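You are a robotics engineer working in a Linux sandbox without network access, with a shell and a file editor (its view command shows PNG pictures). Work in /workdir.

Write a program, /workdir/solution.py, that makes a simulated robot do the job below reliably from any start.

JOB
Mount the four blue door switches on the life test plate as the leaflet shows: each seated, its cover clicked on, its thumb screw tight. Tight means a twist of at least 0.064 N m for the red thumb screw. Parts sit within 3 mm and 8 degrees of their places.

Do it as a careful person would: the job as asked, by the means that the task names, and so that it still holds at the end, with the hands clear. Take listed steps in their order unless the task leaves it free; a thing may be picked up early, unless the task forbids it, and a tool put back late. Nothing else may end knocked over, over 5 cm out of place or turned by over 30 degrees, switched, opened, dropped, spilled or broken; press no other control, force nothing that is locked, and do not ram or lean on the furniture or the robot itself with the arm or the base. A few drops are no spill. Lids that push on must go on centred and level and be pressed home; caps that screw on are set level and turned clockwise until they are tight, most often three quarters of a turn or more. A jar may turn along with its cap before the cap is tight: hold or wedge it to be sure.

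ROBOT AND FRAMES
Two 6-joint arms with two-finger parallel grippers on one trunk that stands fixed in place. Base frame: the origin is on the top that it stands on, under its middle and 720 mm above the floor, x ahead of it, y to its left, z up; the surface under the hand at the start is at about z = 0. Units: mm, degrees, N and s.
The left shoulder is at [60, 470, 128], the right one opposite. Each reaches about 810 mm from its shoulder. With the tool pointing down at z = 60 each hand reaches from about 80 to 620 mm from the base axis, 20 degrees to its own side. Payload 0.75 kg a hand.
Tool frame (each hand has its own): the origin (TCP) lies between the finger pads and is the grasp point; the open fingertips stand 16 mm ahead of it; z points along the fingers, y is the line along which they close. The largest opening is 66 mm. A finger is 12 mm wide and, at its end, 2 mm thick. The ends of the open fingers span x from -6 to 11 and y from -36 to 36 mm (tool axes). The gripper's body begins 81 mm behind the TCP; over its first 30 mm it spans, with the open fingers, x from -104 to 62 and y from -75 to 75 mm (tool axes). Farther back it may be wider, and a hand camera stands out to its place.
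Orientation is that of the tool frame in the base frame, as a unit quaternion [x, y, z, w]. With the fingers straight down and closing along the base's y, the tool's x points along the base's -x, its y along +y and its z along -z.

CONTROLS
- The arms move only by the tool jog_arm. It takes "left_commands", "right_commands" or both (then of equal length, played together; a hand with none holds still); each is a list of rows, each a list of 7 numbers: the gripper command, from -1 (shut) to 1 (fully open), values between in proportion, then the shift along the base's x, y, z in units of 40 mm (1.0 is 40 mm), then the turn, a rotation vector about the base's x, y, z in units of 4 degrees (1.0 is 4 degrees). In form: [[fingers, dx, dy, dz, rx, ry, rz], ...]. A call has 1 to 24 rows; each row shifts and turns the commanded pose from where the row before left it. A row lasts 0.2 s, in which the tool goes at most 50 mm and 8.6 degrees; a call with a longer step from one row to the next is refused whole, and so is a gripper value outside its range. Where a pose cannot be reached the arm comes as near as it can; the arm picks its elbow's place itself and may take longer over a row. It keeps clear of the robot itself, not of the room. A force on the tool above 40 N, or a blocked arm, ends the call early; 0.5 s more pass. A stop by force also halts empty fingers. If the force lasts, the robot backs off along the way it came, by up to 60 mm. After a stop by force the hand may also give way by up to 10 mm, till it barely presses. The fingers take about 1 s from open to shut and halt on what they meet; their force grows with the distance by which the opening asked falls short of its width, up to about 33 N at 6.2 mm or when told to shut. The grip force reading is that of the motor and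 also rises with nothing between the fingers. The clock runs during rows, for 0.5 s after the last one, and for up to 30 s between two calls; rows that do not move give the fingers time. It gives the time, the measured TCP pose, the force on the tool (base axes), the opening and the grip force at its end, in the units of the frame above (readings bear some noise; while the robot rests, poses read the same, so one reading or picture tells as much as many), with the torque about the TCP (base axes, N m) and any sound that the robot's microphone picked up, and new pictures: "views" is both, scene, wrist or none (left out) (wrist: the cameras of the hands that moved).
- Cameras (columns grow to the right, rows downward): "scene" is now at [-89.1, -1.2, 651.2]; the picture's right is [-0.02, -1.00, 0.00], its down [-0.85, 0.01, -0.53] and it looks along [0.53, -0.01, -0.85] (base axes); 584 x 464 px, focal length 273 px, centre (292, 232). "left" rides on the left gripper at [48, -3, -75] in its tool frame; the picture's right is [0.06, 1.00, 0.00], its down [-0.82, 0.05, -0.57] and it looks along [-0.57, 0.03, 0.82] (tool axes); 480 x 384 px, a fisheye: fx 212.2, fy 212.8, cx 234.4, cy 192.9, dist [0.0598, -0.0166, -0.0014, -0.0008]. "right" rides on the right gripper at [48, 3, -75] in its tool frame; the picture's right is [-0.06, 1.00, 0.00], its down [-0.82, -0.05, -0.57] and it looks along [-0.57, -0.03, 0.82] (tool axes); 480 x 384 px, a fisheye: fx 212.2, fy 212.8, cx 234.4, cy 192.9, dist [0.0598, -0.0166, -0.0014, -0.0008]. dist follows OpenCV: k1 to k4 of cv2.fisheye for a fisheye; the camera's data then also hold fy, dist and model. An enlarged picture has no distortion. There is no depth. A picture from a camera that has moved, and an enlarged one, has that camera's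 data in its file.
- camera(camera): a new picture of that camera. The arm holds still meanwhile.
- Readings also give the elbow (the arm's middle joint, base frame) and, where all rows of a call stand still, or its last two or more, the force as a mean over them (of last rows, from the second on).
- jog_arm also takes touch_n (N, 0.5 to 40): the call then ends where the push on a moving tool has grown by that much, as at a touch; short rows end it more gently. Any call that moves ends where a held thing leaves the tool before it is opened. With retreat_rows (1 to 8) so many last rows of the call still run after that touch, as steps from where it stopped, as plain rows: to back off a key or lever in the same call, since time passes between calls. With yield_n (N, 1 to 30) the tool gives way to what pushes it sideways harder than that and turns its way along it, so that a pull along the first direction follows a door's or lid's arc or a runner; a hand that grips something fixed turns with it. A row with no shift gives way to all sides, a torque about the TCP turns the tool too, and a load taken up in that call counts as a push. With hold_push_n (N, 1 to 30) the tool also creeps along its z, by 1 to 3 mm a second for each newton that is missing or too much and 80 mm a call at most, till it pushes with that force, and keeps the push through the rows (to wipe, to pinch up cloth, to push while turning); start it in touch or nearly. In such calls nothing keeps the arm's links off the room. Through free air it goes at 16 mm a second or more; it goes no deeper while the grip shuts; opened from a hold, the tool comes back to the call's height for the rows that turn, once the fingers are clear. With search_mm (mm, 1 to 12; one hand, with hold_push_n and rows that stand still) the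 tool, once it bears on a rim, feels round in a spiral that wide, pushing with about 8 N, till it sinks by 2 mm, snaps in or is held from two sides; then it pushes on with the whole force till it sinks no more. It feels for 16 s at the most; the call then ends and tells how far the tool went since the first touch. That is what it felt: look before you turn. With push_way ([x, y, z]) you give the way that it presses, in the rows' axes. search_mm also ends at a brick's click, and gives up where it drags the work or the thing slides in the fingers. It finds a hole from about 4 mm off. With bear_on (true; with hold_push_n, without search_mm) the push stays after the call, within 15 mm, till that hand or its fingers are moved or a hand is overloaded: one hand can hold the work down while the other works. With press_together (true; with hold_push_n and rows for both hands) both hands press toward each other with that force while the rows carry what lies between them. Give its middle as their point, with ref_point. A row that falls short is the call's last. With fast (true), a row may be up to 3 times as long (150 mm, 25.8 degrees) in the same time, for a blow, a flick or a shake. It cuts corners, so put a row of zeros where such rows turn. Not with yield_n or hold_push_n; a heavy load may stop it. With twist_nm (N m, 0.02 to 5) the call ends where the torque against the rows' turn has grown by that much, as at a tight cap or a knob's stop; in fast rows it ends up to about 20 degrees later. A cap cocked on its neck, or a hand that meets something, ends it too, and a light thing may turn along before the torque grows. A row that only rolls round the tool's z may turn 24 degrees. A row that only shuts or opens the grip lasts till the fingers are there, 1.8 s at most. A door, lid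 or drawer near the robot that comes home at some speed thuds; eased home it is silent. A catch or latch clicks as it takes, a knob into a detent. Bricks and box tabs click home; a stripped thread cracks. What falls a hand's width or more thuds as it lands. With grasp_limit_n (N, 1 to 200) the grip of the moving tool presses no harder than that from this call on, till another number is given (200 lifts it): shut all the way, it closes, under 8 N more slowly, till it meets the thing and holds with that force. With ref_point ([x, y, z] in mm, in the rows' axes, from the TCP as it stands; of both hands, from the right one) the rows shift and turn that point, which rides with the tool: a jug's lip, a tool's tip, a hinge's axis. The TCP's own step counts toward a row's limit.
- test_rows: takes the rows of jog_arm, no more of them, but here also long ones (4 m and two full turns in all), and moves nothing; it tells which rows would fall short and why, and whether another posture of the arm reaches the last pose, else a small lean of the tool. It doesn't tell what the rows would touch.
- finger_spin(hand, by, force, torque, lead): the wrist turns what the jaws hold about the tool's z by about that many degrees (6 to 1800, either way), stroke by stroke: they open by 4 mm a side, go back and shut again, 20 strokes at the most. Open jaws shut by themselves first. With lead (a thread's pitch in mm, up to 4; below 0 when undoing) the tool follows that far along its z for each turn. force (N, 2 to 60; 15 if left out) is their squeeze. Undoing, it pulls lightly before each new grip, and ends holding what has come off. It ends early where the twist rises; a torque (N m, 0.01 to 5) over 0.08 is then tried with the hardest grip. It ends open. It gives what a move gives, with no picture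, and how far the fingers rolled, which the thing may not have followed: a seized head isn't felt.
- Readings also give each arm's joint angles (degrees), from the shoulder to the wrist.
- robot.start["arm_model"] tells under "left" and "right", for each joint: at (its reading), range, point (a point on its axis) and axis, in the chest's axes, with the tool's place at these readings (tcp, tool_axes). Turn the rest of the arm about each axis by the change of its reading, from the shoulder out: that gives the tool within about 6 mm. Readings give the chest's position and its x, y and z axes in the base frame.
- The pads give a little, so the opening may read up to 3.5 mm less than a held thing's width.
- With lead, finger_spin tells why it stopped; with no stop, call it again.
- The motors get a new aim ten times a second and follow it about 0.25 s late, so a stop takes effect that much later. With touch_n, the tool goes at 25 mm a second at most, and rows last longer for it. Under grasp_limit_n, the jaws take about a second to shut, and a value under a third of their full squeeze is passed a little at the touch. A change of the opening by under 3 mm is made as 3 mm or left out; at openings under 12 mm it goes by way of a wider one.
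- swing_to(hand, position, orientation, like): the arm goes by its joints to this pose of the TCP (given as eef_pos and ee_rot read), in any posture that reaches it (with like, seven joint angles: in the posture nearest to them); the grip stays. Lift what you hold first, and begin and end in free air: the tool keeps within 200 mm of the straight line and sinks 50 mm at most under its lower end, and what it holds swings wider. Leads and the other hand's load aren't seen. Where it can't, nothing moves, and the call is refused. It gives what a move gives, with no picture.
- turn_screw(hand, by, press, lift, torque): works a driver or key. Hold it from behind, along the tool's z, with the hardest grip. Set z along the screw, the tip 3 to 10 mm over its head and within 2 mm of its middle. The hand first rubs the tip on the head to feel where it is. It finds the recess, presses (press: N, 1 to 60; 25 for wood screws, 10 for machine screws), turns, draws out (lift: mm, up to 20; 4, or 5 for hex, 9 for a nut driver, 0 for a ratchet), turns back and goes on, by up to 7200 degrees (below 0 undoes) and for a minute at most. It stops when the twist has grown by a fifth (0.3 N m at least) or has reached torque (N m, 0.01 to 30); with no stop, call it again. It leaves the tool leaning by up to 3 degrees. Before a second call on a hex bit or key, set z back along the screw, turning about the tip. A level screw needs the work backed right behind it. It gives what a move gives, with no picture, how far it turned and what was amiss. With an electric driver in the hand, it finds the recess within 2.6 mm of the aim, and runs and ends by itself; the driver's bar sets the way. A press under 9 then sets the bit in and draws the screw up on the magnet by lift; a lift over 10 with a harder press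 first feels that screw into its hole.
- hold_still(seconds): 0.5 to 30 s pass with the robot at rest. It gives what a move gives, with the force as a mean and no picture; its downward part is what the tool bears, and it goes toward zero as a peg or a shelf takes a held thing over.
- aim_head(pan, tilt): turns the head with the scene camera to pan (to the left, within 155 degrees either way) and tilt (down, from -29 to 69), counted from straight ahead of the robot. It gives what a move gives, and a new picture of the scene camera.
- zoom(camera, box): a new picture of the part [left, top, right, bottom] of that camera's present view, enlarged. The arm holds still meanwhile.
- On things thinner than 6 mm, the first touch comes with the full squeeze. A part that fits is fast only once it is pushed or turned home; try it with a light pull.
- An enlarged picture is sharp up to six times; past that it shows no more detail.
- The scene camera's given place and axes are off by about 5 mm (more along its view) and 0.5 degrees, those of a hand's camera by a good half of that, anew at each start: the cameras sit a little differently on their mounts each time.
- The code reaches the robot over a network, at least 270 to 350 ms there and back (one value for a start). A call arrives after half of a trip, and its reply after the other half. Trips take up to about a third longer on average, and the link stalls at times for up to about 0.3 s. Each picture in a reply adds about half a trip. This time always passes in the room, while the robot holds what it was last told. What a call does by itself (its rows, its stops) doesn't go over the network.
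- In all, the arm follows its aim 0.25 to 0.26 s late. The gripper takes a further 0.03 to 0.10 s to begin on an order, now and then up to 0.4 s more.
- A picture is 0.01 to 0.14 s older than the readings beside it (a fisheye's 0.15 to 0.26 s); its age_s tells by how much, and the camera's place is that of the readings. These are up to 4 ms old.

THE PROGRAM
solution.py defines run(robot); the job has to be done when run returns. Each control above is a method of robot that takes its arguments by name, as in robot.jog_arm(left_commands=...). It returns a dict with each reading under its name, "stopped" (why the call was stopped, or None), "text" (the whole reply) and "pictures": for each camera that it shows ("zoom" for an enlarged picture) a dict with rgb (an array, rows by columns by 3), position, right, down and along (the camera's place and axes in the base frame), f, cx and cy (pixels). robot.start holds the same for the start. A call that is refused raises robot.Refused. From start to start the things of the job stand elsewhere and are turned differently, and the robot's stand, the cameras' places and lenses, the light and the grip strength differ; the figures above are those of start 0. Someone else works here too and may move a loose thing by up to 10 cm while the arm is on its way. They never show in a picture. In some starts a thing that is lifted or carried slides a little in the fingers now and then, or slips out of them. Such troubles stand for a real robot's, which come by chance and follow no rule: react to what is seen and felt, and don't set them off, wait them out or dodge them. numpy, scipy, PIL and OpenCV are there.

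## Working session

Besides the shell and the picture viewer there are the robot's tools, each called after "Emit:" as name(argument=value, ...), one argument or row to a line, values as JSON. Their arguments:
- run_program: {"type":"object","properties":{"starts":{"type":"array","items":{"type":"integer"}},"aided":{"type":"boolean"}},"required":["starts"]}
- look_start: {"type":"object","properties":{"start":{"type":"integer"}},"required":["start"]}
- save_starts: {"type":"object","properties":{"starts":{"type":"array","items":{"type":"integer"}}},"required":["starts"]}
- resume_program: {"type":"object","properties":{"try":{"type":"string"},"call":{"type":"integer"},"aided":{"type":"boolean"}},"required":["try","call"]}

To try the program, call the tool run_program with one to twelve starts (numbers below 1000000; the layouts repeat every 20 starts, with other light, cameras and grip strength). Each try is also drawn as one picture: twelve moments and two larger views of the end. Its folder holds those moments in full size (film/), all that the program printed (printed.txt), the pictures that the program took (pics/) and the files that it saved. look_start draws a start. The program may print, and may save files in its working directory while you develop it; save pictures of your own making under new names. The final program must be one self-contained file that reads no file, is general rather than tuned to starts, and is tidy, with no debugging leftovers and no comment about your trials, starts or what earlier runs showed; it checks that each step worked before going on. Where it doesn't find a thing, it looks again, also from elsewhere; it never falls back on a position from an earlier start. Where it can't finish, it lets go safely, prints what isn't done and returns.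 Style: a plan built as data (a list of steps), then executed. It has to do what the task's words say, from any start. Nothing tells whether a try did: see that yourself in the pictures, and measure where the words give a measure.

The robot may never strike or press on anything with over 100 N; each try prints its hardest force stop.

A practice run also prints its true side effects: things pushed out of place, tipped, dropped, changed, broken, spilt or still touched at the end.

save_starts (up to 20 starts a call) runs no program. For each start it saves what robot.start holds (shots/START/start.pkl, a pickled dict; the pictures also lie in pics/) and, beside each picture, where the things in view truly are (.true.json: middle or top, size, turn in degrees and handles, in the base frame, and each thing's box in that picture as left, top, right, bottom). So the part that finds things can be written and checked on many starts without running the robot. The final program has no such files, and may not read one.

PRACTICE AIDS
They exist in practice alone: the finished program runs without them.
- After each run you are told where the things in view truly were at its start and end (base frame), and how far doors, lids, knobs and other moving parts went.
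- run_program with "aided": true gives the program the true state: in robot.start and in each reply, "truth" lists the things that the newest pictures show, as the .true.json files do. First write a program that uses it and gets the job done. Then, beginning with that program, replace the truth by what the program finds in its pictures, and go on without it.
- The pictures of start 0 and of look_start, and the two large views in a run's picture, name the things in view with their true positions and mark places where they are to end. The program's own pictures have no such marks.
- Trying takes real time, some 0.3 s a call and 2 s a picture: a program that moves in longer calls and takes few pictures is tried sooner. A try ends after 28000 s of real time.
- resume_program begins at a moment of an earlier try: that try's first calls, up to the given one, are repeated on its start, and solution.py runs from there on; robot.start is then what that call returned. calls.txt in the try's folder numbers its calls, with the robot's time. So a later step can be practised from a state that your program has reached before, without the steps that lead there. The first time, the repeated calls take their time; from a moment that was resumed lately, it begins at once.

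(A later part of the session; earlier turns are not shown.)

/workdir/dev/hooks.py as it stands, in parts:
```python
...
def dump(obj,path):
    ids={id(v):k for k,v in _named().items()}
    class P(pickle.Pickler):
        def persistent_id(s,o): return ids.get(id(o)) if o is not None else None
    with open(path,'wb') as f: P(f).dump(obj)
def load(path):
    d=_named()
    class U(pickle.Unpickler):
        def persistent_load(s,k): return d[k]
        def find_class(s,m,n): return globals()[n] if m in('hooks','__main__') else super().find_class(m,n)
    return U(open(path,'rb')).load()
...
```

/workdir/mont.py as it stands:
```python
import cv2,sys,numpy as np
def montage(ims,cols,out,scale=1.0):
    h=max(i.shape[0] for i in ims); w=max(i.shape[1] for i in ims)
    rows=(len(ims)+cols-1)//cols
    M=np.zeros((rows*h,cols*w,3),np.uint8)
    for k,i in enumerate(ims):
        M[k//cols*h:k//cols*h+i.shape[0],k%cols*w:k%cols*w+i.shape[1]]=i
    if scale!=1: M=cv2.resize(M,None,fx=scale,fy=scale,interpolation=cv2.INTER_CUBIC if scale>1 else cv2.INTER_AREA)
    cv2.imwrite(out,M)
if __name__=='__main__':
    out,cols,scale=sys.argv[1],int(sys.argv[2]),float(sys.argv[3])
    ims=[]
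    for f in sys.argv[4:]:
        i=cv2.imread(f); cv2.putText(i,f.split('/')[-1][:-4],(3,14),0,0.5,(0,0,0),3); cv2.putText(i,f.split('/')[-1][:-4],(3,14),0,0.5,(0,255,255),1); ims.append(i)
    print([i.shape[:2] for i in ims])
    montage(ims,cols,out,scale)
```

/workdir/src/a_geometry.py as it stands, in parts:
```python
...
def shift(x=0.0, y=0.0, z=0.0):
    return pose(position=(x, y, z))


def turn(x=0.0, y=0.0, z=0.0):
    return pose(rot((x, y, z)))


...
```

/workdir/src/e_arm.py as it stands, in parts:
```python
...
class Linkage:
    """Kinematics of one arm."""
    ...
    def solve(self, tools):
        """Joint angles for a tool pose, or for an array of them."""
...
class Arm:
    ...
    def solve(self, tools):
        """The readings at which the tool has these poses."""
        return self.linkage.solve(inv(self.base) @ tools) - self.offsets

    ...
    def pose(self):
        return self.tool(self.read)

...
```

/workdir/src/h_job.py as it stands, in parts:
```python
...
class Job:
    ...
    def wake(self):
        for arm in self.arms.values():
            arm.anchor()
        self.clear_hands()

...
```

```bash
cd /workdir && cat > dev/lag3.py <<'EOF'
from core import *
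import glob
def calls(run):
    f=open(run+'/calls.pkl','rb'); out=[]
    while True:
        try: out.append(pickle.load(f))
        except EOFError: return out
def samples(run):
    L={s:Linkage(s) for s in('left','right')}; cmd={}; prev={}; out={s:[] for s in L}
    for c in calls(run):
        r=c['r']
        for s in L:
            if s+'_eef_pos' not in r: continue
            read=L[s].solve(pose(Rotation.from_quat(r[s+'_ee_rot']).as_matrix(),r[s+'_eef_pos']))
            if c['call']=='swing_to' and c['kw']['hand']==s:
                cmd[s]=pose(Rotation.from_quat(c['kw']['orientation']).as_matrix(),c['kw']['position'])
            elif c['call']=='jog_arm' and s+'_commands' in c['kw']:
                T=cmd[s].copy(); aims=[L[s].solve(T)]
                for row in c['kw'][s+'_commands']:
                    T=pose(rot(np.array(row[4:])*4)@T[:3,:3],T[:3,3]+np.array(row[1:4])*40); aims.append(L[s].solve(T))
                cmd[s]=T
                if not r['stopped'] and len(c['kw'])==1 and 'out of reach' not in r['text']:
                    out[s].append(dict(n=c['n'],aims=np.array(aims),aim=aims[-1],read=read,prev=prev[s],z=r[s+'_eef_pos'][2],F=np.array(r[s+'_contact_force']),open=r[s+'_opening']))
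            prev[s]=read
    return L,out
if __name__=='__main__':
  for run in sorted(glob.glob('/workdir/runs/030_*')):
    L,out=samples(run)
    for s in L:
        S=[d for d in out[s] if d['z']>85 or d['open']>28]
        print(run[-8:],s,len(S))
        for j in range(6):
            rows=[];y=[]
            for d in S:
                last=d['aims'][-1,j]-d['aims'][max(0,len(d['aims'])-5),j]; mv=d['read'][j]-d['prev'][j]
                if abs(mv)>.5 and abs(last)>.15 and mv*last>0:
                    sag,fr=L[s].lag(d['read']); rows.append([sag[j],np.sign(mv)*fr[j],1]); y.append(d['aim'][j]-d['read'][j])
            A=np.array(rows); y=np.array(y)
            w=np.linalg.lstsq(np.vstack([A,np.diag([.1,.01,.3])]),np.r_[y,.1,.01,0],rcond=None)[0]
            print('   j',j+1,'n',len(y),'sag x%.2f fric x%.2f bias %.2f'%tuple(w),'rms now %.3f fitted %.3f'%(np.sqrt(np.mean((y-A@[1,1,0])**2)),np.std(y-A@w)),'mean sag %.2f fr %.2f'%(A[:,0].mean(),np.abs(A[:,1]).mean()))
EOF
cd dev && python3 lag3.py; cd ../runs/030_start0;  python3 ../../mont.py /tmp/m3.png 3 1 o0299_hand.jpg o0329_hand.jpg o0361_hand.jpg o0392_hand.jpg o0395_hand.jpg o0410_check.jpg
```

```text
0_start0 left 82
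   j 1 n 34 sag x1.00 fric x1.03 bias -0.09 rms now 0.224 fitted 0.206 mean sag 0.00 fr 0.29
   j 2 n 45 sag x1.02 fric x1.05 bias 0.10 rms now 0.245 fitted 0.223 mean sag -1.06 fr 0.60
   j 3 n 47 sag x-0.24 fric x1.04 bias -0.67 rms now 0.322 fitted 0.301 mean sag -0.46 fr 0.50
   j 4 n 20 sag x0.63 fric x1.21 bias -0.01 rms now 0.150 fitted 0.144 mean sag -0.02 fr 0.14
   j 5 n 49 sag x1.59 fric x0.53 bias -0.02 rms now 0.275 fitted 0.270 mean sag 0.00 fr 0.13
   j 6 n 25 sag x1.00 fric x1.42 bias 0.00 rms now 0.280 fitted 0.256 mean sag 0.00 fr 0.27
0_start0 right 149
   j 1 n 46 sag x1.00 fric x1.03 bias 0.08 rms now 0.252 fitted 0.240 mean sag 0.00 fr 0.29
   j 2 n 50 sag x0.84 fric x1.12 bias 0.09 rms now 0.394 fitted 0.250 mean sag -1.14 fr 0.64
   j 3 n 60 sag x0.19 fric x0.85 bias -0.68 rms now 0.544 fitted 0.409 mean sag -0.44 fr 0.49
   j 4 n 35 sag x1.41 fric x0.98 bias 0.06 rms now 0.309 fitted 0.303 mean sag -0.11 fr 0.15
   j 5 n 64 sag x1.03 fric x0.65 bias 0.05 rms now 0.313 fitted 0.302 mean sag 0.06 fr 0.15
   j 6 n 41 sag x1.00 fric x1.45 bias 0.24 rms now 0.377 fitted 0.274 mean sag 0.00 fr 0.27
_start13 left 111
   j 1 n 41 sag x1.00 fric x1.05 bias -0.13 rms now 0.253 fitted 0.220 mean sag 0.00 fr 0.29
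   j 2 n 47 sag x1.04 fric x0.99 bias 0.13 rms now 0.254 fitted 0.236 mean sag -1.05 fr 0.60
   j 3 n 49 sag x1.15 fric x0.77 bias -0.01 rms now 0.420 fitted 0.395 mean sag -0.47 fr 0.51
   j 4 n 30 sag x0.76 fric x0.83 bias 0.10 rms now 0.316 fitted 0.302 mean sag 0.05 fr 0.15
   j 5 n 48 sag x1.35 fric x0.65 bias 0.00 rms now 0.243 fitted 0.238 mean sag -0.01 fr 0.14
   j 6 n 42 sag x1.00 fric x1.49 bias 0.05 rms now 0.404 fitted 0.380 mean sag 0.00 fr 0.27
_start13 right 73
   j 1 n 27 sag x1.00 fric x0.79 bias -0.02 rms now 0.184 fitted 0.174 mean sag 0.00 fr 0.29
   j 2 n 44 sag x1.00 fric x1.04 bias 0.13 rms now 0.260 fitted 0.220 mean sag -1.16 fr 0.65
   j 3 n 41 sag x1.83 fric x0.99 bias 0.23 rms now 0.383 fitted 0.349 mean sag -0.47 fr 0.50
   j 4 n 23 sag x1.47 fric x0.33 bias 0.02 rms now 0.180 fitted 0.160 mean sag 0.07 fr 0.14
   j 5 n 45 sag x1.06 fric x0.97 bias -0.00 rms now 0.192 fitted 0.192 mean sag -0.01 fr 0.13
   j 6 n 24 sag x1.00 fric x0.96 bias -0.00 rms now 0.266 fitted 0.266 mean sag 0.00 fr 0.27
_start16 left 115
   j 1 n 46 sag x1.00 fric x1.31 bias 0.02 rms now 0.303 fitted 0.289 mean sag 0.00 fr 0.29
   j 2 n 64 sag x1.12 fric x1.11 bias 0.17 rms now 0.203 fitted 0.174 mean sag -0.84 fr 0.51
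   j 3 n 57 sag x1.02 fric x0.95 bias -0.09 rms now 0.270 fitted 0.248 mean sag -0.43 fr 0.48
   j 4 n 35 sag x0.55 fric x1.08 bias -0.03 rms now 0.164 fitted 0.151 mean sag 0.05 fr 0.14
   j 5 n 70 sag x0.21 fric x0.95 bias 0.02 rms now 0.237 fitted 0.233 mean sag 0.01 fr 0.13
   j 6 n 35 sag x1.00 fric x1.55 bias -0.03 rms now 0.344 fitted 0.313 mean sag 0.00 fr 0.27
_start16 right 55
   j 1 n 23 sag x1.00 fric x0.49 bias -0.13 rms now 0.327 fitted 0.272 mean sag 0.00 fr 0.29
   j 2 n 22 sag x0.84 fric x1.09 bias -0.19 rms now 0.196 fitted 0.174 mean sag -1.26 fr 0.69
   j 3 n 20 sag x2.16 fric x0.88 bias 0.69 rms now 0.314 fitted 0.268 mean sag -0.49 fr 0.52
   j 4 n 13 sag x1.71 fric x0.00 bias -0.02 rms now 0.173 fitted 0.128 mean sag 0.09 fr 0.14
   j 5 n 21 sag x-0.67 fric x0.89 bias -0.15 rms now 0.267 fitted 0.228 mean sag -0.03 fr 0.13
   j 6 n 15 sag x1.00 fric x1.24 bias 0.04 rms now 0.204 fitted 0.193 mean sag 0.00 fr 0.27
0_start7 left 171
   j 1 n 63 sag x1.00 fric x0.66 bias -0.06 rms now 0.232 fitted 0.201 mean sag 0.00 fr 0.29
   j 2 n 89 sag x0.92 fric x1.07 bias 0.04 rms now 0.217 fitted 0.146 mean sag -1.14 fr 0.64
   j 3 n 83 sag x0.20 fric x0.98 bias -0.53 rms now 0.320 fitted 0.275 mean sag -0.47 fr 0.51
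   j 4 n 49 sag x0.88 fric x0.68 bias -0.00 rms now 0.238 fitted 0.232 mean sag 0.05 fr 0.14
   j 5 n 89 sag x0.75 fric x0.65 bias 0.03 rms now 0.224 fitted 0.212 mean sag -0.01 fr 0.14
   j 6 n 62 sag x1.00 fric x1.33 bias 0.01 rms now 0.318 fitted 0.305 mean sag 0.00 fr 0.27
0_start7 right 36
   j 1 n 13 sag x1.00 fric x1.23 bias -0.13 rms now 0.267 fitted 0.222 mean sag 0.00 fr 0.29
   j 2 n 15 sag x1.23 fric x1.16 bias 0.52 rms now 0.323 fitted 0.165 mean sag -1.34 fr 0.73
   j 3 n 14 sag x0.35 fric x1.13 bias -0.51 rms now 0.339 fitted 0.269 mean sag -0.48 fr 0.51
   j 4 n 7 sag x1.41 fric x0.59 bias 0.07 rms now 0.116 fitted 0.062 mean sag -0.02 fr 0.14
   j 5 n 18 sag x1.36 fric x-0.39 bias -0.07 rms now 0.275 fitted 0.234 mean sag -0.02 fr 0.13
   j 6 n 10 sag x1.00 fric x0.98 bias -0.01 rms now 0.177 fitted 0.177 mean sag 0.00 fr 0.27
[(480, 480), (480, 480), (480, 480), (480, 480), (480, 480), (480, 480)]
```

View /tmp/m3.png

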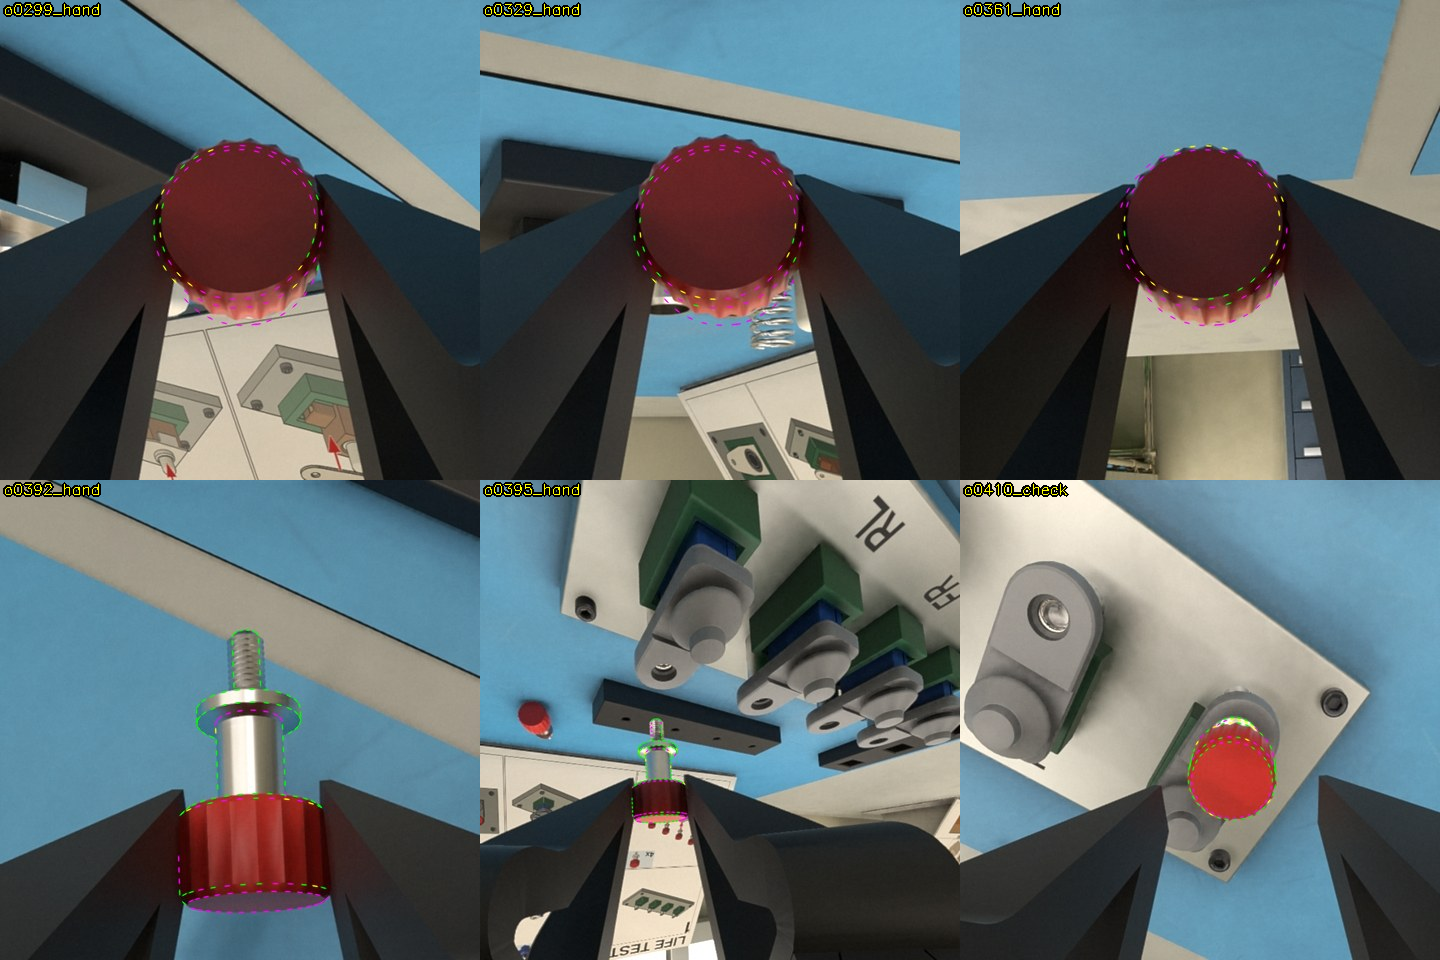

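```bash
cd /workdir/dev && cat > lag4.py <<'EOF'
from lag3 import *
run,s,a,b=sys.argv[1],sys.argv[2],int(sys.argv[3]),int(sys.argv[4])
L,out=samples('/workdir/runs/'+run)
np.set_printoptions(formatter={'float':lambda v:'%5.2f'%v})
for d in out[s]:
    if a<=d['n']<=b:
        sag,fr=L[s].lag(d['read'])
        print(d['n'],'aim-read-sag',d['aim']-d['read']-sag,'moved',np.clip(d['read']-d['prev'],-9,9),'daim',np.clip(d['aim']-d['aims'][0],-9,9))
print(fr)
EOF
python3 lag4.py 030_start0 right 393 446
```

```text
393 aim-read-sag [ 0.23  0.87 -0.21 -0.73 -0.23  0.79] moved [ 3.67 -9.00  9.00 -9.00 -9.00  9.00] daim [ 3.72 -9.00  9.00 -9.00 -9.00  9.00]
394 aim-read-sag [ 0.23  0.80 -0.22 -0.63 -0.21  0.66] moved [ 0.00  0.07  0.01 -0.11 -0.02  0.13] daim [ 0.00  0.00  0.00  0.00  0.00  0.00]
396 aim-read-sag [ 0.25  0.97  0.16 -0.51 -0.57  1.11] moved [ 0.25  1.53  1.56 -5.37 -0.92  6.13] daim [ 0.27  1.70  1.95 -5.25 -1.25  6.58]
397 aim-read-sag [-0.06  0.98 -0.88 -0.19 -0.52  0.71] moved [-0.04 -0.00  0.02 -0.30 -0.04  0.38] daim [-0.34  0.01 -1.01  0.02  0.01 -0.02]
398 aim-read-sag [-0.05  0.78 -0.55 -0.16 -0.49  0.79] moved [ 0.04  0.21 -0.32  0.11 -0.03 -0.07] daim [ 0.05 -0.00  0.00  0.14 -0.00  0.00]
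399 aim-read-sag [-0.07  0.70 -0.26  0.35 -0.44  0.02] moved [-0.05 -0.04  0.08 -0.60 -0.05  0.77] daim [-0.07 -0.12  0.37 -0.09 -0.00 -0.00]
400 aim-read-sag [ 0.01  0.82 -0.47  0.46 -0.38 -0.38] moved [-0.02  0.00  0.00  0.16 -0.06 -0.14] daim [ 0.06  0.12 -0.20  0.28 -0.00 -0.54]
401 aim-read-sag [-0.03  0.75 -0.42  0.48 -0.48 -0.43] moved [ 0.06  0.06 -0.04 -0.03  0.09  0.17] daim [ 0.02 -0.02  0.01 -0.01 -0.01  0.12]
402 aim-read-sag [-0.10  1.24  0.24 -0.95 -0.65  1.24] moved [-0.02  0.33  0.52 -0.69 -0.17  0.87] daim [-0.10  0.82  1.19 -2.12 -0.34  2.55]
403 aim-read-sag [-0.01  1.39  0.02 -0.33 -0.71  1.07] moved [-0.08  0.51  0.03 -2.07 -0.20  1.86] daim [ 0.00  0.66 -0.18 -1.44 -0.25  1.69]
404 aim-read-sag [-0.01 -0.34  0.01 -0.64 -0.06  0.86] moved [ 0.00  0.34 -0.03  0.65  0.06 -0.89] daim [ 0.01 -1.39 -0.04  0.34  0.71 -1.09]
405 aim-read-sag [-0.02 -0.34  0.06 -0.79 -0.65  1.00] moved [ 0.02 -0.00 -0.05  0.15  0.59 -0.13] daim [ 0.00  0.00  0.00  0.00  0.00  0.00]
406 aim-read-sag [ 0.57 -0.30  0.13  0.39 -0.02 -0.23] moved [ 3.45 -7.36  4.51  4.76  3.88 -3.32] daim [ 4.04 -7.22  4.57  5.91  4.51 -4.55]
408 aim-read-sag [-0.03  1.30 -1.36  0.50  0.97 -0.12] moved [-9.00  9.00 -9.00  9.00  9.00 -9.00] daim [-9.00  9.00 -9.00  9.00  9.00 -9.00]
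409 aim-read-sag [ 0.35  1.35 -0.93 -0.17  0.58  0.34] moved [-5.39  9.00 -9.00  9.00  9.00 -9.00] daim [-5.00  9.00 -9.00  9.00  9.00 -9.00]
411 aim-read-sag [ 0.71  1.62 -0.74 -0.27  0.66  0.47] moved [ 0.04  0.25  2.05 -0.11 -2.23  0.19] daim [ 0.39  0.53  2.25 -0.20 -2.15  0.32]
412 aim-read-sag [ 0.67  1.32 -0.58 -0.27  0.55  0.46] moved [ 0.03  0.97  1.79  0.03 -2.50  0.03] daim [-0.01  0.66  1.95  0.02 -2.61  0.01]
413 aim-read-sag [ 0.65  1.28 -1.37 -0.22  0.67  0.52] moved [ 0.02  0.05 -0.25 -0.07  0.12 -0.08] daim [ 0.00  0.01 -1.04 -0.02  0.24 -0.02]
414 aim-read-sag [ 0.62  1.27 -1.32 -0.17  0.64  0.41] moved [ 0.02  0.01 -0.03 -0.00  0.03  0.12] daim [-0.01 -0.01  0.02  0.05 -0.01  0.01]
415 aim-read-sag [ 0.64  1.30 -1.35 -0.26  0.70  0.36] moved [-0.01 -0.04  0.03  0.09 -0.06 -0.03] daim [-0.00  0.00 -0.00  0.00  0.00 -0.08]
416 aim-read-sag [ 0.63  1.29 -1.32 -0.32  0.68  0.40] moved [ 0.01  0.02 -0.03  0.00  0.01  0.00] daim [-0.00  0.00 -0.00 -0.06 -0.00  0.04]
417 aim-read-sag [ 0.62  1.28 -1.28 -0.32  0.66  0.49] moved [ 0.01  0.01 -0.04  0.00  0.03 -0.10] daim [ 0.00 -0.00  0.00 -0.00 -0.00 -0.01]
418 aim-read-sag [-0.04  0.02 -0.50  0.08  0.56 -0.09] moved [ 0.05 -0.03  0.50 -0.08 -0.56  0.09] daim [-0.62 -1.28  1.28  0.32 -0.66 -0.49]
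419 aim-read-sag [-0.03 -0.00 -0.48 -0.49  0.43  0.15] moved [-0.01  0.02 -0.02  0.57  0.12 -0.24] daim [ 0.00  0.00  0.00  0.00  0.00  0.00]
421 aim-read-sag [ 0.17 -0.04 -0.32 -0.44  0.33  0.99] moved [-0.03 -0.23  0.30  0.07 -0.21  0.37] daim [ 0.00  0.00  0.00  0.00  0.00  0.00]
422 aim-read-sag [ 0.21  0.32 -0.95 -0.16  0.61 -0.23] moved [-0.04 -0.36  0.63 -0.28 -0.28 -9.00] daim [ 0.00  0.00 -0.00 -0.00  0.00 -9.00]
423 aim-read-sag [ 0.58  1.55 -1.54 -0.17  0.82  0.11] moved [ 0.25  0.06 -0.65 -0.31  0.39 -0.44] daim [ 0.62  1.30 -1.24 -0.32  0.59 -0.10]
424 aim-read-sag [ 0.61  1.50 -1.39 -0.33  0.78  0.79] moved [-0.02  0.06 -0.16  0.25  0.03 -0.23] daim [ 0.00  0.01 -0.00  0.10 -0.01  0.46]
425 aim-read-sag [ 0.57  1.52 -1.35 -0.37  0.98  0.74] moved [ 0.04 -0.02 -0.03 -0.06 -0.19  0.05] daim [-0.00 -0.01  0.00 -0.10  0.01 -0.00]
426 aim-read-sag [ 0.56  1.51 -1.37 -0.34  0.69  0.73] moved [ 0.00  0.01  0.02 -0.03  0.29  0.00] daim [ 0.00  0.00  0.00  0.00  0.00  0.00]
427 aim-read-sag [ 0.54  1.49 -1.43 -0.25  0.69  0.80] moved [ 0.02  0.02  0.05 -0.09  0.00 -0.07] daim [ 0.00  0.00  0.00 -0.00  0.00  0.00]
428 aim-read-sag [ 0.57  1.36 -1.04 -0.26  0.18  0.75] moved [-0.02  0.13 -0.38  0.06  0.51  0.05] daim [ 0.01 -0.00  0.00  0.05  0.00  0.01]
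429 aim-read-sag [ 0.17  0.10 -0.65 -0.32  0.52  0.21] moved [-0.17 -0.10  0.63  0.32 -0.51 -0.20] daim [-0.56 -1.36  1.03  0.26 -0.17 -0.75]
430 aim-read-sag [ 0.09  0.18 -0.75 -0.67  0.68  0.30] moved [ 0.08 -0.08  0.10  0.35 -0.16 -0.09] daim [ 0.00  0.00  0.00  0.00  0.00  0.00]
432 aim-read-sag [ 0.20 -0.11 -0.09 -0.43  0.06  0.90] moved [ 0.01 -0.01 -0.03 -0.03  0.32  0.66] daim [ 0.00  0.00  0.00  0.00  0.00  0.00]
433 aim-read-sag [ 0.23  0.23 -0.80 -0.16  0.54 -0.10] moved [-0.04 -0.34  0.71 -0.26 -0.48 -9.00] daim [ 0.00  0.00  0.00 -0.00  0.00 -9.00]
434 aim-read-sag [ 0.57  1.62 -1.54 -0.17  0.75  0.15] moved [ 0.23  0.01 -0.26 -0.30 -0.10 -0.18] daim [ 0.56  1.40 -1.00 -0.31  0.10  0.07]
435 aim-read-sag [ 0.45  1.49 -1.33 -0.24  0.66  0.69] moved [ 0.11  0.12 -0.19  0.17  0.08 -0.29] daim [-0.00 -0.01  0.02  0.10 -0.01  0.25]
436 aim-read-sag [ 0.39  1.56 -1.43 -0.34  0.68  0.72] moved [ 0.01 -0.07  0.10 -0.00 -0.03  0.01] daim [-0.05  0.00  0.00 -0.10 -0.00  0.04]
437 aim-read-sag [ 0.38  1.50 -1.32 -0.34  0.64  0.72] moved [ 0.00  0.05 -0.09  0.00  0.04 -0.00] daim [-0.02 -0.01  0.01 -0.00 -0.01 -0.00]
438 aim-read-sag [ 0.41  1.46 -1.24 -0.43  0.67  0.77] moved [-0.03  0.04 -0.09  0.09 -0.02 -0.05] daim [ 0.00  0.00 -0.00 -0.00  0.00  0.00]
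439 aim-read-sag [ 0.45  1.48 -1.27 -0.26  0.70  0.73] moved [-0.00 -0.01  0.03 -0.17 -0.03  0.03] daim [ 0.04  0.00 -0.01  0.00  0.00 -0.01]
440 aim-read-sag [ 0.11 -0.07  0.16 -0.33 -0.11  0.19] moved [-0.11  0.07 -0.16  0.33  0.11 -0.18] daim [-0.45 -1.48  1.27  0.26 -0.70 -0.73]
441 aim-read-sag [ 0.14 -0.02 -0.07 -0.51  0.24  0.71] moved [-0.03 -0.05  0.24  0.18 -0.35 -0.53] daim [ 0.00  0.00  0.00  0.00  0.00  0.00]
443 aim-read-sag [ 0.21  0.12 -0.35 -0.49  0.31  1.12] moved [-0.08 -0.09  0.14  0.23  0.25  0.36] daim [ 0.00  0.00  0.00  0.00  0.00  0.00]
444 aim-read-sag [ 0.39  0.14 -0.81 -0.13  0.32 -0.22] moved [-0.18 -0.02  0.46 -0.36 -0.02 -9.00] daim [ 0.00  0.00  0.00 -0.00  0.00 -9.00]
445 aim-read-sag [ 0.85  1.48 -1.18 -0.41  0.45  0.60] moved [ 0.02  0.18 -0.87  0.02  0.50 -0.89] daim [ 0.48  1.52 -1.24 -0.26  0.63 -0.08]
446 aim-read-sag [ 0.68  1.43 -1.07 -0.34  0.48  0.86] moved [ 0.17  0.05 -0.10 -0.07 -0.02  0.18] daim [ 0.00  0.00  0.00 -0.00  0.00  0.44]
[ 0.29  0.75  0.52  0.13  0.12  0.27]
```

```bash
cd /workdir && cat > solution.py <<'EOF'
import os, sys
os.environ['OMP_NUM_THREADS']=os.environ['OPENBLAS_NUM_THREADS']='1'
sys.path.insert(0,'/workdir/dev')
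from hooks import *
def run(robot):
    job=Job(robot); job.wake(); rng=np.random.default_rng(int(abs(robot.start['right_eef_pos'][0])*10)); out=[]
    robot.aim_head(pan=0,tilt=62)
    while len(out)<700:
        arm=job.arms[rng.choice(['left','right'])]; sg=arm.linkage.sign
        p=[rng.uniform(-40,300),rng.uniform(-330,100)*sg,rng.uniform(15,150)]
        az=rng.uniform(0,2*np.pi); t=rng.uniform(0,62)
        T=shift(*p)@turn(t*np.cos(az),t*np.sin(az),0)@turn(z=rng.uniform(0,360))@DOWN
        q=arm.linkage.solve(T)
        if not ((q>JOINT_LOW).all() and (q<JOINT_HIGH+[6,0,0,0,0,0]).all()) or q[0]<55: continue
        q0=q.copy(); q0[0]=30
        aims=[arm.aim+(q0-arm.aim)*k/12 for k in range(1,13)]+[q0+(q-q0)*(1-(1-k/12)**1.6) for k in range(1,13)]
        try: r=robot.test_rows(**{arm.side+'_commands':arm.rows(aims)}); txt=r['text']
        except robot.Refused as e: txt='REFUSED '+str(e)
        out.append((arm.side,np.array(aims),txt))
    pickle.dump(out,open('probe.pkl','wb'))
EOF
```

```text
(no output)
```

Emit:
run_program(
  starts=[0,16],
)

```text
start 0: the program crashed; ended at 2 s after 2 calls; force stops 0; side effects: none; picture: runs/031_start0/film.png
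truly, at the start (base frame, mm): blue door switch middle [144.0, 188.0, 8.0], turned -172.0 degrees; blue door switch middle [338.0, 334.0, 14.0], turned 157.0 degrees; blue door switch middle [440.0, 180.0, 8.0], turned -134.0 degrees; blue door switch middle [181.0, 288.0, 8.0], turned 122.0 degrees; grey switch cover middle [349.0, -103.0, 8.0], turned -22.0 degrees; red thumb screw middle [464.0, -62.0, 10.0], turned 23.0 degrees; grey switch cover middle [199.0, -109.0, 8.0], turned 41.0 degrees; red thumb screw middle [313.0, -226.0, 10.0], turned -30.0 degrees; grey switch cover middle [422.0, -143.0, 8.0], turned -11.0 degrees; red thumb screw middle [141.0, 76.0, 10.0], turned -107.0 degrees; grey switch cover middle [276.0, -162.0, 8.0], turned -32.0 degrees; red thumb screw middle [209.0, 10.0, 10.0], turned 51.0 degrees; black rubber boot middle [388.0, -570.0, 11.0], turned -90.0 degrees; leaflet middle [587.0, -470.0, 133.0], turned -90.0 degrees; coil spring middle [373.0, -319.0, 23.0], turned -90.0 degrees; brown switch housing middle [290.0, -568.0, 18.0], turned -78.0 degrees
truly, at the end (base frame, mm): blue door switch middle [144.0, 188.0, 8.0], turned -172.0 degrees; blue door switch middle [338.0, 334.0, 14.0], turned 157.0 degrees; blue door switch middle [440.0, 180.0, 8.0], turned -134.0 degrees; blue door switch middle [181.0, 288.0, 8.0], turned 122.0 degrees; grey switch cover middle [349.0, -103.0, 8.0], turned -22.0 degrees; red thumb screw middle [464.0, -62.0, 10.0], turned 23.0 degrees; grey switch cover middle [199.0, -109.0, 8.0], turned 41.0 degrees; red thumb screw middle [313.0, -226.0, 10.0], turned -30.0 degrees; grey switch cover middle [422.0, -143.0, 8.0], turned -11.0 degrees; red thumb screw middle [141.0, 76.0,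 10.0], turned -107.0 degrees; grey switch cover middle [276.0, -162.0, 8.0], turned -32.0 degrees; red thumb screw middle [209.0, 10.0, 10.0], turned 51.0 degrees; black rubber boot middle [388.0, -570.0, 11.0], turned -90.0 degrees; leaflet middle [587.0, -470.0, 133.0], turned -90.0 degrees; coil spring middle [373.0, -319.0, 23.0], turned -90.0 degrees; brown switch housing middle [290.0, -568.0, 18.0], turned -78.0 degrees
Traceback (most recent call last):
  File "solution.py", line 6, in run
    job=Job(robot); job.wake(); rng=np.random.default_rng(int(abs(robot.start['right_eef_pos'][0])*10)); out=[]
                    ~~~~~~~~^^
  File "/workdir/src/h_job.py", line 51, in wake
    self.clear_hands()
    ~~~~~~~~~~~~~~~~^^
  File "/workdir/src/h_job.py", line 46, in clear_hands
    self.park(arm)
    ~~~~~~~~~^^^^^
  File "/workdir/src/h_job.py", line 42, in park
    arm.travel([*route(arm, np.r_[arm.read[0], rest[1:]], self.bench.things()), rest])
    ~~~~~~~~~~^^^^^^^^^^^^^^^^^^^^^^^^^^^^^^^^^^^^^^^^^^^^^^^^^^^^^^^^^^^^^^^^^^^^^^^^
  File "/workdir/dev/hooks.py", line 59, in <lambda>
    new=lambda *a,**k:fn(orig,*a,**k)
                      ~~^^^^^^^^^^^^^
  File "<string>", line 73, in _
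AttributeError: 'NoneType' object has no attribute 'clock'

start 16: the program crashed; ended at 2 s after 2 calls; force stops 0; side effects: none; picture: runs/031_start16/film.png
truly, at the start (base frame, mm): blue door switch middle [393.0, 226.0, 8.0], turned -14.0 degrees; blue door switch middle [181.0, 239.0, 14.0], turned 83.0 degrees; blue door switch middle [387.0, 374.0, 8.0], turned 119.0 degrees; blue door switch middle [233.0, 402.0, 8.0], turned 39.0 degrees; grey switch cover middle [130.0, 159.0, 8.0], turned -174.0 degrees; red thumb screw middle [87.0, 315.0, 10.0], turned -113.0 degrees; grey switch cover middle [135.0, 68.0, 8.0], turned -21.0 degrees; red thumb screw middle [280.0, 235.0, 10.0], turned 113.0 degrees; grey switch cover middle [106.0, -4.0, 8.0], turned 150.0 degrees; red thumb screw middle [321.0, 139.0, 10.0], turned 69.0 degrees; grey switch cover middle [184.0, -21.0, 8.0], turned 162.0 degrees; red thumb screw middle [240.0, -89.0, 10.0], turned 37.0 degrees; leaflet middle [537.0, -420.0, 133.0], turned -90.0 degrees; black rubber boot middle [338.0, -520.0, 11.0], turned -90.0 degrees; brown switch housing middle [240.0, -518.0, 18.0], turned -78.0 degrees; coil spring middle [323.0, -269.0, 23.0], turned -90.0 degrees
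truly, at the end (base frame, mm): blue door switch middle [393.0, 226.0, 8.0], turned -14.0 degrees; blue door switch middle [181.0, 239.0, 14.0], turned 83.0 degrees; blue door switch middle [387.0, 374.0, 8.0], turned 119.0 degrees; blue door switch middle [233.0, 402.0, 8.0], turned 39.0 degrees; grey switch cover middle [130.0, 159.0, 8.0], turned -174.0 degrees; red thumb screw middle [87.0, 315.0, 10.0], turned -113.0 degrees; grey switch cover middle [135.0, 68.0, 8.0], turned -21.0 degrees; red thumb screw middle [280.0, 235.0, 10.0], turned 113.0 degrees; grey switch cover middle [106.0, -4.0, 8.0], turned 150.0 degrees; red thumb screw middle [321.0, 139.0, 10.0], turned 69.0 degrees; grey switch cover middle [184.0, -21.0, 8.0], turned 162.0 degrees; red thumb screw middle [240.0, -89.0, 10.0], turned 37.0 degrees; leaflet middle [537.0, -420.0, 133.0], turned -90.0 degrees; black rubber boot middle [338.0, -520.0, 11.0], turned -90.0 degrees; brown switch housing middle [240.0, -518.0, 18.0], turned -78.0 degrees; coil spring middle [323.0, -269.0, 23.0], turned -90.0 degrees
Traceback (most recent call last):
  File "solution.py", line 6, in run
    job=Job(robot); job.wake(); rng=np.random.default_rng(int(abs(robot.start['right_eef_pos'][0])*10)); out=[]
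                    ~~~~~~~~^^
  File "/workdir/src/h_job.py", line 51, in wake
    self.clear_hands()
    ~~~~~~~~~~~~~~~~^^
  File "/workdir/src/h_job.py", line 46, in clear_hands
    self.park(arm)
    ~~~~~~~~~^^^^^
  File "/workdir/src/h_job.py", line 42, in park
    arm.travel([*route(arm, np.r_[arm.read[0], rest[1:]], self.bench.things()), rest])
    ~~~~~~~~~~^^^^^^^^^^^^^^^^^^^^^^^^^^^^^^^^^^^^^^^^^^^^^^^^^^^^^^^^^^^^^^^^^^^^^^^^
  File "/workdir/dev/hooks.py", line 59, in <lambda>
    new=lambda *a,**k:fn(orig,*a,**k)
                      ~~^^^^^^^^^^^^^
  File "<string>", line 73, in _
AttributeError: 'NoneType' object has no attribute 'clock'
```

```bash
cd /workdir && sed -i 's/^    job=Job(robot); job.wake()/    robot=CUR["robot"]=Logged(robot); job=Job(robot); job.wake()/' solution.py && grep -n "job=Job" solution.py
```

```text
6:    robot=CUR["robot"]=Logged(robot); job=Job(robot); job.wake(); rng=np.random.default_rng(int(abs(robot.start['right_eef_pos'][0])*10)); out=[]
```

Emit:
run_program(
  starts=[16],
)

```text
start 16: the program ran to its end; ended at 263 s after 705 calls; force stops 0; side effects: none; picture: runs/032_start16/film.png
truly, at the start (base frame, mm): blue door switch middle [393.0, 226.0, 8.0], turned -14.0 degrees; blue door switch middle [181.0, 239.0, 14.0], turned 83.0 degrees; blue door switch middle [387.0, 374.0, 8.0], turned 119.0 degrees; blue door switch middle [233.0, 402.0, 8.0], turned 39.0 degrees; grey switch cover middle [130.0, 159.0, 8.0], turned -174.0 degrees; red thumb screw middle [87.0, 315.0, 10.0], turned -113.0 degrees; grey switch cover middle [135.0, 68.0, 8.0], turned -21.0 degrees; red thumb screw middle [280.0, 235.0, 10.0], turned 113.0 degrees; grey switch cover middle [106.0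, -4.0, 8.0], turned 150.0 degrees; red thumb screw middle [321.0, 139.0, 10.0], turned 69.0 degrees; grey switch cover middle [184.0, -21.0, 8.0], turned 162.0 degrees; red thumb screw middle [240.0, -89.0, 10.0], turned 37.0 degrees; leaflet middle [537.0, -420.0, 133.0], turned -90.0 degrees; black rubber boot middle [338.0, -520.0, 11.0], turned -90.0 degrees; brown switch housing middle [240.0, -518.0, 18.0], turned -78.0 degrees; coil spring middle [323.0, -269.0, 23.0], turned -90.0 degrees
truly, at the end (base frame, mm): blue door switch middle [393.0, 226.0, 8.0], turned -14.0 degrees; blue door switch middle [181.0, 239.0, 14.0], turned 83.0 degrees; blue door switch middle [387.0, 374.0, 8.0], turned 119.0 degrees; blue door switch middle [233.0, 402.0, 8.0], turned 39.0 degrees; grey switch cover middle [130.0, 159.0, 8.0], turned -174.0 degrees; red thumb screw middle [87.0, 315.0, 10.0], turned -113.0 degrees; grey switch cover middle [135.0, 68.0, 8.0], turned -21.0 degrees; red thumb screw middle [280.0, 235.0, 10.0], turned 113.0 degrees; grey switch cover middle [106.0, -4.0, 8.0], turned 150.0 degrees; red thumb screw middle [321.0, 139.0, 10.0], turned 69.0 degrees; grey switch cover middle [184.0, -21.0, 8.0], turned 162.0 degrees; red thumb screw middle [240.0, -89.0, 10.0], turned 37.0 degrees; brown switch housing middle [240.0, -518.0, 18.0], turned -78.0 degrees; black rubber boot middle [338.0, -520.0, 11.0], turned -90.0 degrees; switch carrier middle [293.0, 300.0, 8.0], turned -90.0 degrees; coil spring middle [323.0, -269.0, 23.0], turned -90.0 degrees
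```

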